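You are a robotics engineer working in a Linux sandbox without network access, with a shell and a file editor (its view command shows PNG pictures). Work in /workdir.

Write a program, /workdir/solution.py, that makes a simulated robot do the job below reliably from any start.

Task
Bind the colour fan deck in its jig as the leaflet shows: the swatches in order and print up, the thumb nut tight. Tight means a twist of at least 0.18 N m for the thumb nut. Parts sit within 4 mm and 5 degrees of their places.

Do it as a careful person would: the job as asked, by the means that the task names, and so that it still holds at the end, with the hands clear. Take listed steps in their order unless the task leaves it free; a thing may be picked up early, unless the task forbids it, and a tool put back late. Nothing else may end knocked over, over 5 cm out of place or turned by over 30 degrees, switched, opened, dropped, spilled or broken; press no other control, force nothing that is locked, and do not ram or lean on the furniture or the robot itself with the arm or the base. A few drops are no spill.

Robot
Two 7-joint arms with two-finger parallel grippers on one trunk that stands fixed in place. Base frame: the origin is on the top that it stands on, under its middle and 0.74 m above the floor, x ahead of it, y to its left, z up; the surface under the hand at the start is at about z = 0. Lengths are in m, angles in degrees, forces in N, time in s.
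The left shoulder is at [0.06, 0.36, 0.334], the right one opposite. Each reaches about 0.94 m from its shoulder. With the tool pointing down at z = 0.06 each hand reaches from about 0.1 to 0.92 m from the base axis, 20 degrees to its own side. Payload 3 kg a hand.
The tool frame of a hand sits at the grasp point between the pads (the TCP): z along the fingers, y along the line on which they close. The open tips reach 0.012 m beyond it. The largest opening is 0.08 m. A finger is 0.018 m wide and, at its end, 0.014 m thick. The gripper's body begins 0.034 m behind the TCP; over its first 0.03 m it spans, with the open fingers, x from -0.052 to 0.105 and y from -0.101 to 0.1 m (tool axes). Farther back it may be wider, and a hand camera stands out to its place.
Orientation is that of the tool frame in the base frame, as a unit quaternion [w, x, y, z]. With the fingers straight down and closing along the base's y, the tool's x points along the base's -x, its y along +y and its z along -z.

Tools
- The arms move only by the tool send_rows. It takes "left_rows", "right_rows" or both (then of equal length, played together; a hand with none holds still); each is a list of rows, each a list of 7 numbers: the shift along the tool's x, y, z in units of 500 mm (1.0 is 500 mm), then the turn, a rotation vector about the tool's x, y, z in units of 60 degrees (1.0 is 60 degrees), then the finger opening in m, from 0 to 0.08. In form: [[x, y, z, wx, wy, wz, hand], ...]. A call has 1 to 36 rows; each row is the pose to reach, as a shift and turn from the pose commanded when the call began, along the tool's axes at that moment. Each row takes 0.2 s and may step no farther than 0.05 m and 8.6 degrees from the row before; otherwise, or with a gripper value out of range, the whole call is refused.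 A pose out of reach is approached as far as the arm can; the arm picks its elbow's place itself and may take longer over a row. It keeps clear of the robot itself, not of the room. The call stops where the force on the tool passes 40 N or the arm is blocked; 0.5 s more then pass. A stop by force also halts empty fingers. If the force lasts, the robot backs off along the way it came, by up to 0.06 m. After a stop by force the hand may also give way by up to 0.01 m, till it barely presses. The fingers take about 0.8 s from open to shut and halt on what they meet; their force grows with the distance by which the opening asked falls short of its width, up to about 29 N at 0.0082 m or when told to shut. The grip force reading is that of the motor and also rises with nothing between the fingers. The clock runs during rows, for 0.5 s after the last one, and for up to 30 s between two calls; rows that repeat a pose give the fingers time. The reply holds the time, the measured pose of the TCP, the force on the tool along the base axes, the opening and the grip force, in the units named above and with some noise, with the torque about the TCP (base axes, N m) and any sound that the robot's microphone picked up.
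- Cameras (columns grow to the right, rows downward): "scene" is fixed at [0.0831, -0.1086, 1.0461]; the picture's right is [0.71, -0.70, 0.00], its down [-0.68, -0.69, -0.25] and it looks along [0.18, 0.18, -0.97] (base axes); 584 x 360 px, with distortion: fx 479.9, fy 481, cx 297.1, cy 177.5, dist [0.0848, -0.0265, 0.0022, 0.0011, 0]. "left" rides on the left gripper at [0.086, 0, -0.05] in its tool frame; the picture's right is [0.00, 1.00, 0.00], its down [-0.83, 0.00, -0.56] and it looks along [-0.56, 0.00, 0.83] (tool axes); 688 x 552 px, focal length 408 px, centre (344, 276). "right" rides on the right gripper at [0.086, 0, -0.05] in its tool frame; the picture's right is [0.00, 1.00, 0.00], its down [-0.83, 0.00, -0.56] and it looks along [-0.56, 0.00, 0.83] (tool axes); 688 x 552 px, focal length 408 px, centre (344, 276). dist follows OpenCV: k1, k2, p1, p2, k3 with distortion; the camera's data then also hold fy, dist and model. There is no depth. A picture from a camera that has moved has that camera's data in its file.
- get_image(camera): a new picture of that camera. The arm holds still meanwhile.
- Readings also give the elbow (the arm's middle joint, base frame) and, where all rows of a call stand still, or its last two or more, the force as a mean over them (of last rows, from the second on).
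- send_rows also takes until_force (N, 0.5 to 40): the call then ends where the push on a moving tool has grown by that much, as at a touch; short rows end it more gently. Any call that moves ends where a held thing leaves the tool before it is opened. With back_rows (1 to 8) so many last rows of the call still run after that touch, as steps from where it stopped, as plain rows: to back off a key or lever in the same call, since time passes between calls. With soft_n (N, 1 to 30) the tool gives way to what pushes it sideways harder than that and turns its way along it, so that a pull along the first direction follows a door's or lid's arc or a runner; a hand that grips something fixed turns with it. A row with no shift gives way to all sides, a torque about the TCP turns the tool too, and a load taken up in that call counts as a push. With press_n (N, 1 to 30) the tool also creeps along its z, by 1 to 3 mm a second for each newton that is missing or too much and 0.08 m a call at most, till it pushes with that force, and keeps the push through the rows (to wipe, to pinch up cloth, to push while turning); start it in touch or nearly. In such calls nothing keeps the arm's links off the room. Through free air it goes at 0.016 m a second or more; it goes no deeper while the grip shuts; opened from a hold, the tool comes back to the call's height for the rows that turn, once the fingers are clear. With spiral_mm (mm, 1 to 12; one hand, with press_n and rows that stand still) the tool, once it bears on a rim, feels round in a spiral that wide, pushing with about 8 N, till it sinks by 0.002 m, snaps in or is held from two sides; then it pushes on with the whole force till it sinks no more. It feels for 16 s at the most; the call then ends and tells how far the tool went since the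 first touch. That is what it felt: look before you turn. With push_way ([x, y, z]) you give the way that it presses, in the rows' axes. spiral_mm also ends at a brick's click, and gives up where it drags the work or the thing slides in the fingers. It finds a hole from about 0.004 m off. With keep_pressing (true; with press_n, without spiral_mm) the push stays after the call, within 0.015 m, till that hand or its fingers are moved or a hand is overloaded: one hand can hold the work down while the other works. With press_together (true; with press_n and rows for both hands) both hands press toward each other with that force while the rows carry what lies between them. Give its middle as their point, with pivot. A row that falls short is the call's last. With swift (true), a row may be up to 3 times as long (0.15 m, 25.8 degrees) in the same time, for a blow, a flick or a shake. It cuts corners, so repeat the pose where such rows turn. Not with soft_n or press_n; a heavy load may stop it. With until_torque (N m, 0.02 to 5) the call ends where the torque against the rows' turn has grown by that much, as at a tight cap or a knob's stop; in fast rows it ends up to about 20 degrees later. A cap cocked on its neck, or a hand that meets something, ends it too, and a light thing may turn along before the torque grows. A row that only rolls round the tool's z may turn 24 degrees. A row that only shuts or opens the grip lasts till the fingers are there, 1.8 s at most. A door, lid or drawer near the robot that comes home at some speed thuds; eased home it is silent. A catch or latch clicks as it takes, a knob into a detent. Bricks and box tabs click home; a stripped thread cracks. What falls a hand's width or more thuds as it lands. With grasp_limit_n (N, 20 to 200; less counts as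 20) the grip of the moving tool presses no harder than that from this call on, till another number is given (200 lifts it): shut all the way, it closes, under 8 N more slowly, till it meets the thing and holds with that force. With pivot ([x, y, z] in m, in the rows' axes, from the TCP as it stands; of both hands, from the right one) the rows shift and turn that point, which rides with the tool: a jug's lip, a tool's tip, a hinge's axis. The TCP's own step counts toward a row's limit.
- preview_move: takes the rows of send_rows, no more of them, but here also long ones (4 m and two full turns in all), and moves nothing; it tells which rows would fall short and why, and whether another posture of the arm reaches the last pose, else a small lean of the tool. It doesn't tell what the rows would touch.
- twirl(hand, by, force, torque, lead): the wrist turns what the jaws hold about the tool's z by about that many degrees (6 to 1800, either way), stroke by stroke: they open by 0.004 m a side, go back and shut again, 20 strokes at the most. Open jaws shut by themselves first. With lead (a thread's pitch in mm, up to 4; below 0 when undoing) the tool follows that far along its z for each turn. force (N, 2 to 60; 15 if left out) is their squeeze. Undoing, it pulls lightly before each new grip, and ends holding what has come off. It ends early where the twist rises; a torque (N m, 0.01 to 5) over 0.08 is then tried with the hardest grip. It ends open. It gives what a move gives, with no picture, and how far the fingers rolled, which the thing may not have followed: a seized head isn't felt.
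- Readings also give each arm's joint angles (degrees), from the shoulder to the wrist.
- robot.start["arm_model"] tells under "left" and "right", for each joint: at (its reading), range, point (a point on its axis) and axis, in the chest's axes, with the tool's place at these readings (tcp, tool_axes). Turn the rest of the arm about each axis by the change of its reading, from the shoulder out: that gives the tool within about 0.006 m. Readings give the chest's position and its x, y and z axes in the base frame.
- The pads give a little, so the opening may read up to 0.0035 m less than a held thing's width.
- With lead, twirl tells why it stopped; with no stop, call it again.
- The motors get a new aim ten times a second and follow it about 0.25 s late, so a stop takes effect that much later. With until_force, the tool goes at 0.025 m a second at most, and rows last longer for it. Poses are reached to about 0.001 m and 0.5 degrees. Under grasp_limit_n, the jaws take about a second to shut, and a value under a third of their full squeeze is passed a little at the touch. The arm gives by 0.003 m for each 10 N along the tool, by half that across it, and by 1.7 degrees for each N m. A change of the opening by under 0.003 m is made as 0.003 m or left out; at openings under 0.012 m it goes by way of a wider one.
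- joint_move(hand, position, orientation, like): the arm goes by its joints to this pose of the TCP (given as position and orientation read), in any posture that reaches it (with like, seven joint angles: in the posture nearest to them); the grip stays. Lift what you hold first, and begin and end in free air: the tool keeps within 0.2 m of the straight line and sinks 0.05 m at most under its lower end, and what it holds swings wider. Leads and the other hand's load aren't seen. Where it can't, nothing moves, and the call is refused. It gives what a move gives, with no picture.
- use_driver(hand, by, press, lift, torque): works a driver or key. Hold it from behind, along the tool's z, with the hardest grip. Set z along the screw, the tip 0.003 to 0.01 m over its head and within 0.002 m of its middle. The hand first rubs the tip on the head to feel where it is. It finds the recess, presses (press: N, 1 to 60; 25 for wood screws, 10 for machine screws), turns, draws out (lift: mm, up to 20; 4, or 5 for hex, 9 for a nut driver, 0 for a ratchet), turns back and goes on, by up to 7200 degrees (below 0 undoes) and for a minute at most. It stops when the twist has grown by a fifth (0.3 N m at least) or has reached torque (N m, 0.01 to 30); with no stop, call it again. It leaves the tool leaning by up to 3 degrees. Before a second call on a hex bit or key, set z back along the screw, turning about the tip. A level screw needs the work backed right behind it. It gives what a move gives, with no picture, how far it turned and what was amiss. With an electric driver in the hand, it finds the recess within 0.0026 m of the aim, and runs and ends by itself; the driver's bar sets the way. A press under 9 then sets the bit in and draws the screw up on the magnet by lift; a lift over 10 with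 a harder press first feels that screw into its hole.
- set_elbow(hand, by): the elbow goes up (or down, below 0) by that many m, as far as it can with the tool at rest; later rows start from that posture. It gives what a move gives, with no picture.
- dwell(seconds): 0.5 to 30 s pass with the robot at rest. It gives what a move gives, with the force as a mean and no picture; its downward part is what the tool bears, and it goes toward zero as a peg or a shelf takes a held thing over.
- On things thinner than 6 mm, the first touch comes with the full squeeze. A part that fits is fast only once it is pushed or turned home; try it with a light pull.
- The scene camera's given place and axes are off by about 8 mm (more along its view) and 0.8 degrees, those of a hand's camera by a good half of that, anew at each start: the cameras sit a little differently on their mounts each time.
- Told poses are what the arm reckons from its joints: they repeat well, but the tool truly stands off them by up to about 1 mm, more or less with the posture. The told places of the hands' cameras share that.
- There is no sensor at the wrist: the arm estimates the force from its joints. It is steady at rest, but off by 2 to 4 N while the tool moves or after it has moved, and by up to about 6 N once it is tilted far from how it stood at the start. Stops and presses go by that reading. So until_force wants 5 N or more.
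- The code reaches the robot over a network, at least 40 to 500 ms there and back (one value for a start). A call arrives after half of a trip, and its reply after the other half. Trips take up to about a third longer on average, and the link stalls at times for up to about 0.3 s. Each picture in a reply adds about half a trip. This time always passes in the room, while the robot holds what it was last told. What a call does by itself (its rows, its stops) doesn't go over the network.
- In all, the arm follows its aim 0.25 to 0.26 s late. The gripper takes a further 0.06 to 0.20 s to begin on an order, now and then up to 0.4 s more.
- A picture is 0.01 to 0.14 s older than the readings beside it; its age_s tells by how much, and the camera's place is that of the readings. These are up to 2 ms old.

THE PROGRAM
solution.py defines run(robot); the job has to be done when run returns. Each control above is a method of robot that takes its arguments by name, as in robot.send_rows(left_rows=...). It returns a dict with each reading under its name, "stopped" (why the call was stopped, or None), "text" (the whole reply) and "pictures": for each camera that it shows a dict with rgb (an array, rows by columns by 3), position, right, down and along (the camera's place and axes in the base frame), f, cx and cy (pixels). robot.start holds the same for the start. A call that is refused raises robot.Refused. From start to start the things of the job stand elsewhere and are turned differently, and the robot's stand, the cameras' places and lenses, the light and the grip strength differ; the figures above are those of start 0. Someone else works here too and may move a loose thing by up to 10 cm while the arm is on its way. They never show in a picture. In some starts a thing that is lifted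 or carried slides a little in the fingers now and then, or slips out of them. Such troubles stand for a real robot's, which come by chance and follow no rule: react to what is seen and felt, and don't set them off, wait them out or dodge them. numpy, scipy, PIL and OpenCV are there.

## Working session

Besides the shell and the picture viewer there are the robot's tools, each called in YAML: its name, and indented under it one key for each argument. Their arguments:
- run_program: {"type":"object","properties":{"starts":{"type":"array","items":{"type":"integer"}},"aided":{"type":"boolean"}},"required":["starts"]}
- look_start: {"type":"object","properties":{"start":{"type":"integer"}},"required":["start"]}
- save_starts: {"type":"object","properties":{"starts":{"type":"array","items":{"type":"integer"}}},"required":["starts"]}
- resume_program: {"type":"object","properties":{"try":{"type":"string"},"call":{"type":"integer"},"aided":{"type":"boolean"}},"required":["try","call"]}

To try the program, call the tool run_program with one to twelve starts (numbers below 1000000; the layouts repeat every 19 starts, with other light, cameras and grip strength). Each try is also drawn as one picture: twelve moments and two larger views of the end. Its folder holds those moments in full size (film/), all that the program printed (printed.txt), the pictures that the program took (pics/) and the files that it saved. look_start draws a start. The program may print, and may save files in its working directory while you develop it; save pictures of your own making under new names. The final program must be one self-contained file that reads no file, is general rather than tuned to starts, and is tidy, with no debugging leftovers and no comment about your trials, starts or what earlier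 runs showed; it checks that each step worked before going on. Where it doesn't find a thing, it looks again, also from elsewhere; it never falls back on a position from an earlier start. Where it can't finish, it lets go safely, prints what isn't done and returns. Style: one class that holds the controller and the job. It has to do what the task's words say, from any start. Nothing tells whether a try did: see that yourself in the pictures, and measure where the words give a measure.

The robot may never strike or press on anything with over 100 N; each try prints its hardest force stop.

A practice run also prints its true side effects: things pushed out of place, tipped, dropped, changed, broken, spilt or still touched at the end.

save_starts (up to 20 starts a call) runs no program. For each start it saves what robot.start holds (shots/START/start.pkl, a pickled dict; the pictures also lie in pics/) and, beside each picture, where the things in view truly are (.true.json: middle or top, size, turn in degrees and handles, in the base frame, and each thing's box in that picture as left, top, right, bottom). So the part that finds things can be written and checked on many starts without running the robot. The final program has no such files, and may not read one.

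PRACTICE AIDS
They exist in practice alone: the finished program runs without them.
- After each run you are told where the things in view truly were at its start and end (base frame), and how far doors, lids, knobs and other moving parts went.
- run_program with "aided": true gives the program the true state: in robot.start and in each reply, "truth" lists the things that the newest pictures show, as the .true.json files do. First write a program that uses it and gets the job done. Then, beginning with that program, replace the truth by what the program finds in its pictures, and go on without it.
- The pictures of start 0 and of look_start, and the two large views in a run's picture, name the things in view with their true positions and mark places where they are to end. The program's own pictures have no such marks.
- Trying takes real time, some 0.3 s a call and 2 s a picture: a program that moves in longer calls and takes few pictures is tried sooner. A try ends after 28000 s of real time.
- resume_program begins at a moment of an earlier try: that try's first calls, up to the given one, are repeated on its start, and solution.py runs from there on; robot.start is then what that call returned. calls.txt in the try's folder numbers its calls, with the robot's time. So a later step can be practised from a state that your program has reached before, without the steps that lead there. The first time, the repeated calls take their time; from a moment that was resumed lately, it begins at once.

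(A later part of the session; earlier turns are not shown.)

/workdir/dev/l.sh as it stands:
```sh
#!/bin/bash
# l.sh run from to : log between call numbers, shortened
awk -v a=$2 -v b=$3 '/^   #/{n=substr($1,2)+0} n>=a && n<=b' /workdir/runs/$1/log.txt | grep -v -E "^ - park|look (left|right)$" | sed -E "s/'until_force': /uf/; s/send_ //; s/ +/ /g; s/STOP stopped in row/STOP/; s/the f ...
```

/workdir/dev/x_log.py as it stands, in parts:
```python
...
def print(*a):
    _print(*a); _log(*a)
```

```bash
cd /workdir; cat > solution.py <<'E'
def run(robot):
    print("\n".join(l for l in robot.start["text"].split("\n") if not l.startswith(("chest", "left_", "right_elbow"))))
E
dev/l.sh 056_start2043 483 489 260 | grep -v "^ fit"
```

```text
 #484 698s r at [ 452.8 -149.8 129.8] F [0.3, -0.8, 0.8] op 0.0000 g 31 
 #485 703s r {uf8} at [ 453.3 -150.1 29.1] F [1.5, -1.3, 1.9] op 0.0000 g 31 
 #486 705s r {uf5} at [ 453.1 -149.9 20.8] F [2.1, -1.0, 1.0] op 0.0000 g 31 STOP 7 (right hand): FORCE
 #487 707s r {'press_n': 6, 'push_way': [1.2246467991473532e-16, -0.0, 1.0], uf18} at [ 444.8 -165.9 20.6] F [2.5, 2.0, 7.1] op 0.0000 g 31 
 TEXT right joints allow a turn about the tool's z of: [140.0, -280.0] [0.08, 0.26, 0.06]
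 #488 709s r at [ 442.8 -166.9 38.1] F [0.8, -1.2, -0.9] op 0.0000 g 31 
 #489 711s r at [ 443.2 -167.1 113.8] F [0.3, -1.3, -0.9] op 0.0000 g 31 
 - inspect spacer collar call 489
```

resume_program:
  try: "055_start2043"
  call: 453

```text
start 2043: the program ran to its end; ended at 656 s after 0 calls; force stops 1, the hardest at 40 N; side effects: none; picture: runs/057_start2043/film.png
truly, at the start (base frame, m): back cover middle [0.194, -0.242, 0.045], turned -58.0 degrees; purple swatch middle [0.362, 0.138, 0.016], turned -65.0 degrees; blue swatch middle [0.237, -0.319, 0.016], turned -92.0 degrees; teal swatch middle [0.185, 0.139, 0.016], turned 115.0 degrees; green swatch middle [0.397, -0.326, 0.016], turned -92.0 degrees; yellow swatch middle [0.248, 0.003, 0.016], turned -65.0 degrees; orange swatch middle [0.33, 0.206, 0.016], turned -65.0 degrees; red swatch middle [0.234, -0.394, 0.016], turned 88.0 degrees; pink swatch middle [0.216, 0.071, 0.016], turned -65.0 degrees; front cover middle [0.401, -0.251, 0.016], turned -92.0 degrees; spacer collar middle [0.453, -0.15, 0.005], turned -150.0 degrees; thumb nut middle [0.557, -0.407, 0.007], turned 77.0 degrees; leaflet middle [0.59, -0.124, 0.133], turned -87.0 degrees; ribbed drying board middle [0.317, -0.323, 0.007], turned -92.0 degrees; orange tester pot middle [0.404, -0.491, 0.026], turned -120.0 degrees; sign arch middle [0.479, -0.57, 0.048], turned -90.0 degrees
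truly, at the end (base frame, m): back cover middle [0.335, -0.13, 0.049], turned -90.0 degrees; purple swatch middle [0.335, -0.13, 0.024], turned -91.0 degrees; blue swatch middle [0.335, -0.13, 0.028], turned -90.0 degrees; teal swatch middle [0.335, -0.13, 0.032], turned -90.0 degrees; green swatch middle [0.335, -0.131, 0.036], turned -90.0 degrees; yellow swatch middle [0.335, -0.13, 0.04], turned -90.0 degrees; orange swatch middle [0.334, -0.13, 0.044], turned -90.0 degrees; red swatch middle [0.335, -0.13, 0.048], turned -90.0 degrees; pink swatch middle [0.335, -0.13, 0.052], turned -90.0 degrees; front cover middle [0.335, -0.13, 0.056], turned -90.0 degrees; spacer collar middle [0.453, -0.15, 0.005], turned -150.0 degrees; thumb nut middle [0.557, -0.407, 0.007], turned 77.0 degrees; leaflet middle [0.59, -0.124, 0.133], turned -87.0 degrees; ribbed drying board middle [0.317, -0.323, 0.007], turned -92.0 degrees; ribbed drying board middle [0.289, 0.105, 0.007], turned -65.0 degrees; orange tester pot middle [0.404, -0.491, 0.026], turned -120.0 degrees
clock: 655.8
right_position: [0.4534, -0.1499, 0.021]
right_orientation: [0.001, -0.258, 0.966, 0.0]
right_force: [0.3, 0.9, 0.6]
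right_wrist_torque: [0.09, 0.01, 0.07]
right_opening: 0.0
right_grip_force: 0.0
right_joint angles: [30.2, 24.0, -1.4, 145.1, 3.3, 10.9, -4.4]
right joints allow a turn about the tool's z of: [170.0, -250.0]
stops so far: 1, the hardest at 40 N
stopped in row 2 (right hand): the force on the tool passed its limit at 40 N (the readings are from after the stop); the commanded pose is now the measured one
```

```bash
cd /workdir; cp dev/main_v9.py solution.py
```

```text
(no output)
```

```bash
cd /workdir; cmp solution.py dev/main.py && echo same
```

```text
same
```

run_program:
  starts: [2050,2051,2052,2053,2054,2055,2056]

```text
start 2050: the program ran to its end; ended at 820 s after 427 calls; force stops 0; side effects: none; picture: runs/058_start2050/film.png
truly, at the start (base frame, m): back cover middle [0.368, -0.058, 0.031], turned -83.0 degrees; purple swatch middle [0.411, 0.119, 0.016], turned -74.0 degrees; blue swatch middle [0.253, -0.315, 0.016], turned -90.0 degrees; green swatch middle [0.413, -0.315, 0.016], turned -90.0 degrees; yellow swatch middle [0.278, 0.003, 0.016], turned -74.0 degrees; orange swatch middle [0.39, 0.191, 0.016], turned -74.0 degrees; red swatch middle [0.253, -0.39, 0.016], turned 90.0 degrees; pink swatch middle [0.257, 0.075, 0.016], turned -74.0 degrees; front cover middle [0.412, -0.24, 0.016], turned -90.0 degrees; spacer collar middle [0.204, -0.131, 0.005], turned -3.0 degrees; thumb nut middle [0.579, -0.427, 0.007], turned -144.0 degrees; leaflet middle [0.62, -0.133, 0.133], turned -94.0 degrees; ribbed drying board middle [0.334, 0.097, 0.007], turned -74.0 degrees; ribbed drying board middle [0.333, -0.315, 0.007], turned -90.0 degrees; orange tester pot middle [0.404, -0.491, 0.026], turned -120.0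 degrees; sign arch middle [0.479, -0.57, 0.048], turned -90.0 degrees
truly, at the end (base frame, m): back cover middle [0.335, -0.13, 0.048], turned -90.0 degrees; purple swatch middle [0.335, -0.13, 0.024], turned -90.0 degrees; blue swatch middle [0.335, -0.13, 0.028], turned -90.0 degrees; teal swatch middle [0.335, -0.129, 0.032], turned -90.0 degrees; green swatch middle [0.335, -0.129, 0.036], turned -90.0 degrees; yellow swatch middle [0.335, -0.13, 0.04], turned -90.0 degrees; orange swatch middle [0.335, -0.129, 0.044], turned -90.0 degrees; red swatch middle [0.335, -0.13, 0.048], turned -90.0 degrees; pink swatch middle [0.335, -0.13, 0.052], turned -90.0 degrees; front cover middle [0.335, -0.13, 0.056], turned -90.0 degrees; spacer collar middle [0.287, -0.13, 0.062], turned 18.0 degrees; thumb nut middle [0.288, -0.13, 0.073], turned 147.0 degrees
The fan deck is bound.

start 2051: the program ran to its end; ended at 863 s after 440 calls; force stops 0; side effects: none; picture: runs/058_start2051/film.png
truly, at the start (base frame, m): back cover middle [0.159, -0.066, 0.035], turned -95.0 degrees; purple swatch middle [0.315, 0.155, 0.016], turned -97.0 degrees; blue swatch middle [0.249, -0.228, 0.016], turned -89.0 degrees; teal swatch middle [0.165, 0.249, 0.016], turned 83.0 degrees; green swatch middle [0.409, -0.226, 0.016], turned -89.0 degrees; yellow swatch middle [0.146, 0.101, 0.016], turned -97.0 degrees; orange swatch middle [0.324, 0.229, 0.016], turned -97.0 degrees; red swatch middle [0.25, -0.303, 0.016], turned 91.0 degrees; pink swatch middle [0.156, 0.175, 0.016], turned -97.0 degrees; front cover middle [0.408, -0.151, 0.016], turned -89.0 degrees; spacer collar middle [0.431, 0.112, 0.005], turned 42.0 degrees; thumb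 nut middle [0.434, -0.077, 0.007], turned -159.0 degrees; leaflet middle [0.593, 0.011, 0.133], turned -90.0 degrees; ribbed drying board middle [0.329, -0.227, 0.007], turned -89.0 degrees
truly, at the end (base frame, m): back cover middle [0.284, -0.03, 0.048], turned -90.0 degrees; purple swatch middle [0.284, -0.03, 0.024], turned -90.0 degrees; blue swatch middle [0.285, -0.03, 0.028], turned -89.0 degrees; teal swatch middle [0.284, -0.031, 0.032], turned -89.0 degrees; green swatch middle [0.285, -0.03, 0.036], turned -89.0 degrees; yellow swatch middle [0.285, -0.03, 0.04], turned -89.0 degrees; orange swatch middle [0.285, -0.03, 0.044], turned -89.0 degrees; red swatch middle [0.285, -0.03, 0.048], turned -89.0 degrees; pink swatch middle [0.285, -0.03, 0.052], turned -90.0 degrees; front cover middle [0.285, -0.03, 0.056], turned -90.0 degrees; spacer collar middle [0.238, -0.03, 0.062], turned 3.0 degrees; thumb nut middle [0.237, -0.03, 0.073], turned 153.0 degrees
The fan deck is bound.

start 2052: the program ran to its end; ended at 861 s after 499 calls; force stops 0; side effects: none; picture: runs/058_start2052/film.png
truly, at the start (base frame, m): back cover middle [0.391, 0.036, 0.044], turned -124.0 degrees; purple swatch middle [0.363, 0.155, 0.016], turned -89.0 degrees; blue swatch middle [0.297, -0.227, 0.016], turned -84.0 degrees; teal swatch middle [0.202, 0.227, 0.016], turned 91.0 degrees; green swatch middle [0.456, -0.209, 0.016], turned -84.0 degrees; yellow swatch middle [0.205, 0.077, 0.016], turned -89.0 degrees; orange swatch middle [0.362, 0.23, 0.016], turned -89.0 degrees; red swatch middle [0.305, -0.301, 0.016], turned 96.0 degrees; pink swatch middle [0.203, 0.152, 0.016], turned -89.0 degrees; front cover middle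 [0.448, -0.135, 0.016], turned -84.0 degrees; spacer collar middle [0.332, 0.31, 0.005], turned -29.0 degrees; thumb nut middle [0.464, -0.284, 0.012], turned 96.0 degrees; leaflet middle [0.638, -0.011, 0.133], turned -91.0 degrees; ribbed drying board middle [0.283, 0.153, 0.007], turned -89.0 degrees; ribbed drying board middle [0.376, -0.218, 0.007], turned -84.0 degrees
truly, at the end (base frame, m): back cover middle [0.334, -0.03, 0.048], turned -90.0 degrees; purple swatch middle [0.334, -0.03, 0.024], turned -90.0 degrees; blue swatch middle [0.334, -0.031, 0.028], turned -89.0 degrees; teal swatch middle [0.335, -0.03, 0.032], turned -89.0 degrees; green swatch middle [0.335, -0.031, 0.036], turned -89.0 degrees; yellow swatch middle [0.334, -0.031, 0.04], turned -89.0 degrees; orange swatch middle [0.335, -0.03, 0.044], turned -89.0 degrees; red swatch middle [0.334, -0.031, 0.048], turned -89.0 degrees; pink swatch middle [0.334, -0.031, 0.052], turned -89.0 degrees; front cover middle [0.335, -0.031, 0.056], turned -89.0 degrees; spacer collar middle [0.287, -0.031, 0.062], turned -144.0 degrees; thumb nut middle [0.287, -0.031, 0.073], turned -174.0 degrees
Trying again: the spacer collar is not between the fingers.
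Trying again: something is in the way beside the thumb nut.
The fan deck is bound.

start 2053: the program ran to its end; ended at 1088 s after 504 calls; force stops 0; side effects: none; picture: runs/058_start2053/film.png
truly, at the start (base frame, m): back cover middle [0.132, -0.098, 0.031], turned -120.0 degrees; purple swatch middle [0.373, 0.059, 0.016], turned -90.0 degrees; blue swatch middle [0.214, -0.32, 0.016], turned -91.0 degrees; teal swatch middle [0.212, 0.133, 0.016], turned 90.0 degrees; green swatch middle [0.374, -0.323, 0.016], turned -91.0 degrees; yellow swatch middle [0.214, -0.017, 0.016], turned -90.0 degrees; orange swatch middle [0.372, 0.134, 0.016], turned -90.0 degrees; red swatch middle [0.213, -0.395, 0.016], turned 89.0 degrees; pink swatch middle [0.213, 0.058, 0.016], turned -90.0 degrees; front cover middle [0.376, -0.248, 0.016], turned -91.0 degrees; spacer collar middle [0.113, -0.024, 0.005], turned -31.0 degrees; thumb nut middle [0.483, -0.401, 0.007], turned 16.0 degrees; leaflet middle [0.566, -0.118, 0.133], turned -91.0 degrees; sign arch middle [0.429, -0.57, 0.048], turned -90.0 degrees; orange tester pot middle [0.354, -0.491, 0.026], turned -120.0 degrees; ribbed drying board middle [0.294, -0.321, 0.007], turned -91.0 degrees
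truly, at the end (base frame, m): back cover middle [0.285, -0.131, 0.048], turned -90.0 degrees; blue swatch middle [0.285, -0.131, 0.028], turned -90.0 degrees; teal swatch middle [0.285, -0.131, 0.032], turned -90.0 degrees; yellow swatch middle [0.286, -0.13, 0.04], turned -89.0 degrees; orange swatch middle [0.285, -0.13, 0.044], turned -90.0 degrees; front cover middle [0.285, -0.13, 0.056], turned -90.0 degrees; spacer collar middle [0.238, -0.131, 0.062], turned -171.0 degrees; thumb nut middle [0.238, -0.13, 0.073], turned -40.0 degrees
Trying again: the right arm has no room to turn the thumb nut.
The fan deck is bound.

start 2054: the program ran to its end; ended at 1205 s after 598 calls; force stops 0; side effects: none; picture: runs/058_start2054/film.png
truly, at the start (base frame, m): back cover middle [0.226, 0.343, 0.042], turned 24.0 degrees; purple swatch middle [0.385, 0.619, 0.016], turned -74.0 degrees; blue swatch middle [0.273, 0.18, 0.016], turned -90.0 degrees; teal swatch middle [0.21, 0.646, 0.016], turned 106.0 degrees; green swatch middle [0.433, 0.18, 0.016], turned -90.0 degrees; yellow swatch middle [0.252, 0.502, 0.016], turned -74.0 degrees; orange swatch middle [0.364, 0.691, 0.016], turned -74.0 degrees; red swatch middle [0.273, 0.105, 0.016], turned 90.0 degrees; pink swatch middle [0.231, 0.574, 0.016], turned -74.0 degrees; front cover middle [0.433, 0.255, 0.016], turned -90.0 degrees; thumb nut middle [0.059, 0.152, 0.007], turned -83.0 degrees; sign arch middle [0.479, -0.07, 0.048], turned -90.0 degrees; orange tester pot middle [0.404, 0.009, 0.026], turned -120.0 degrees; pink tester pot middle [0.404, -0.073, 0.026], turned -60.0 degrees; arch holder middle [0.495, -0.07, 0.011], turned -90.0 degrees; green tester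 pot middle [0.322, 0.009, 0.026], turned -105.0 degrees
truly, at the end (base frame, m): back cover middle [0.336, 0.37, 0.048], turned -91.0 degrees; purple swatch middle [0.336, 0.37, 0.024], turned -90.0 degrees; blue swatch middle [0.336, 0.37, 0.028], turned -91.0 degrees; teal swatch middle [0.336, 0.37, 0.032], turned -91.0 degrees; green swatch middle [0.335, 0.37, 0.036], turned -90.0 degrees; yellow swatch middle [0.335, 0.37, 0.04], turned -90.0 degrees; orange swatch middle [0.335, 0.37, 0.044], turned -90.0 degrees; red swatch middle [0.336, 0.37, 0.048], turned -91.0 degrees; pink swatch middle [0.336, 0.37, 0.052], turned -91.0 degrees; front cover middle [0.336, 0.37, 0.056], turned -91.0 degrees; spacer collar middle [0.288, 0.371, 0.062], turned 121.0 degrees; thumb nut middle [0.288, 0.371, 0.073], turned 179.0 degrees
Trying again: the thumb nut is no longer where it was.
The fan deck is bound.

start 2055: the program ran to its end; ended at 955 s after 555 calls; force stops 0; side effects: none; picture: runs/058_start2055/film.png
truly, at the start (base frame, m): back cover middle [0.414, -0.187, 0.035], turned 92.0 degrees; purple swatch middle [0.336, 0.077, 0.016], turned -99.0 degrees; blue swatch middle [0.287, -0.316, 0.016], turned -90.0 degrees; teal swatch middle [0.189, 0.175, 0.016], turned 81.0 degrees; green swatch middle [0.447, -0.315, 0.016], turned -90.0 degrees; yellow swatch middle [0.167, 0.027, 0.016], turned -99.0 degrees; orange swatch middle [0.347, 0.151, 0.016], turned -99.0 degrees; red swatch middle [0.288, -0.391, 0.016], turned 90.0 degrees; pink swatch middle [0.178, 0.101, 0.016], turned -99.0 degrees; front cover middle [0.447, -0.24, 0.016], turned -90.0 degrees; spacer collar middle [0.466, -0.045, 0.005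], turned -99.0 degrees; thumb nut middle [0.448, -0.39, 0.012], turned 90.0 degrees; sign arch middle [0.479, -0.57, 0.048], turned -90.0 degrees; ribbed drying board middle [0.367, -0.315, 0.007], turned -90.0 degrees; arch holder middle [0.495, -0.57, 0.011], turned -90.0 degrees; green tester pot middle [0.322, -0.491, 0.026], turned -105.0 degrees
truly, at the end (base frame, m): back cover middle [0.334, -0.13, 0.048], turned -91.0 degrees; purple swatch middle [0.334, -0.13, 0.024], turned -91.0 degrees; blue swatch middle [0.334, -0.13, 0.028], turned -91.0 degrees; teal swatch middle [0.335, -0.13, 0.032], turned -91.0 degrees; green swatch middle [0.334, -0.13, 0.036], turned -90.0 degrees; yellow swatch middle [0.334, -0.13, 0.04], turned -90.0 degrees; orange swatch middle [0.334, -0.13, 0.044], turned -90.0 degrees; red swatch middle [0.334, -0.13, 0.048], turned -90.0 degrees; pink swatch middle [0.334, -0.13, 0.052], turned -90.0 degrees; front cover middle [0.334, -0.13, 0.056], turned -90.0 degrees; spacer collar middle [0.287, -0.129, 0.062], turned -120.0 degrees; thumb nut middle [0.287, -0.129, 0.073], turned -100.0 degrees
Trying again: the back cover is no longer where it was.
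Trying again: the blue swatch sits askew in the fingers.
The fan deck is bound.

start 2056: the program ran to its end; ended at 910 s after 441 calls; force stops 0; side effects: none; picture: runs/058_start2056/film.png
truly, at the start (base frame, m): back cover middle [0.305, 0.037, 0.043], turned 107.0 degrees; purple swatch middle [0.375, 0.161, 0.016], turned -90.0 degrees; blue swatch middle [0.263, -0.228, 0.016], turned -91.0 degrees; teal swatch middle [0.215, 0.236, 0.016], turned 90.0 degrees; green swatch middle [0.423, -0.23, 0.016], turned -91.0 degrees; yellow swatch middle [0.215, 0.086, 0.016], turned -90.0 degrees; orange swatch middle [0.375, 0.236, 0.016], turned -90.0 degrees; red swatch middle [0.261, -0.303, 0.016], turned 89.0 degrees; pink swatch middle [0.215, 0.161, 0.016], turned -90.0 degrees; front cover middle [0.424, -0.155, 0.016], turned -91.0 degrees; spacer collar middle [0.454, 0.344, 0.005], turned 0.0 degrees; thumb nut middle [0.544, -0.266, 0.007], turned -44.0 degrees; leaflet middle [0.618, -0.009, 0.133], turned -89.0 degrees; ribbed drying board middle [0.343, -0.229, 0.007], turned -91.0 degrees; orange tester pot middle [0.404, -0.391, 0.026], turned -120.0 degrees; ribbed drying board middle [0.295, 0.161, 0.007], turned -90.0 degrees
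truly, at the end (base frame, m): back cover middle [0.335, -0.03, 0.048], turned -90.0 degrees; purple swatch middle [0.335, -0.03, 0.024], turned -89.0 degrees; blue swatch middle [0.335, -0.03, 0.028], turned -90.0 degrees; teal swatch middle [0.335, -0.03, 0.032], turned -89.0 degrees; green swatch middle [0.335, -0.03, 0.036], turned -89.0 degrees; yellow swatch middle [0.335, -0.03, 0.04], turned -89.0 degrees; orange swatch middle [0.335, -0.03, 0.044], turned -89.0 degrees; red swatch middle [0.335, -0.03, 0.048], turned -90.0 degrees; pink swatch middle [0.335, -0.03, 0.052], turned -90.0 degrees; front cover middle [0.335, -0.03, 0.056], turned -90.0 degrees; spacer collar middle [0.288, -0.031, 0.062], turned -66.0 degrees; thumb nut middle [0.287, -0.03, 0.073], turned -116.0 degrees
The fan deck is bound.
```

```bash
cd /workdir/dev; python3 - 058 < sheet.py; cd ..; cmp solution.py dev/main_v9.py && cmp solution.py runs/058_start2056/solution.py && echo "final = tested"; grep -n -i -E "truth|pickle|open\(|start [0-9]|trial run|debug" solution.py | head; grep -n "print(" solution.py
```

```text
final = tested
1757:                print(f"Trying again: {setback}.")
1783:            print("The fan deck is bound.")
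1785:            print(f"Stopped: {trouble}. Not done:", ", ".join(part.name for part in self.parts if not part.done))
```

View /tmp/a.png

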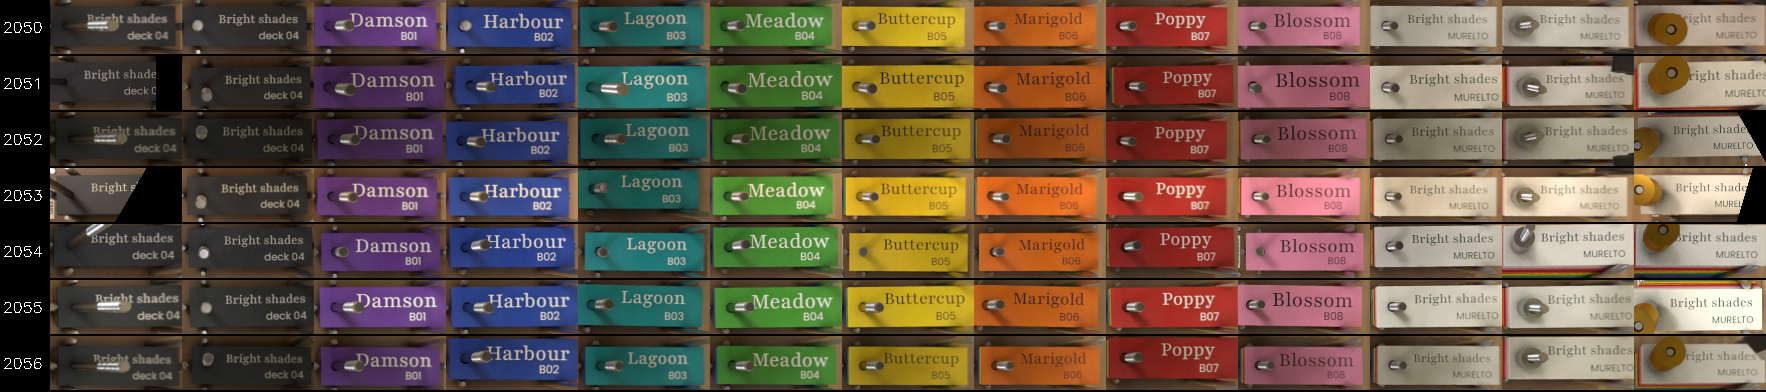

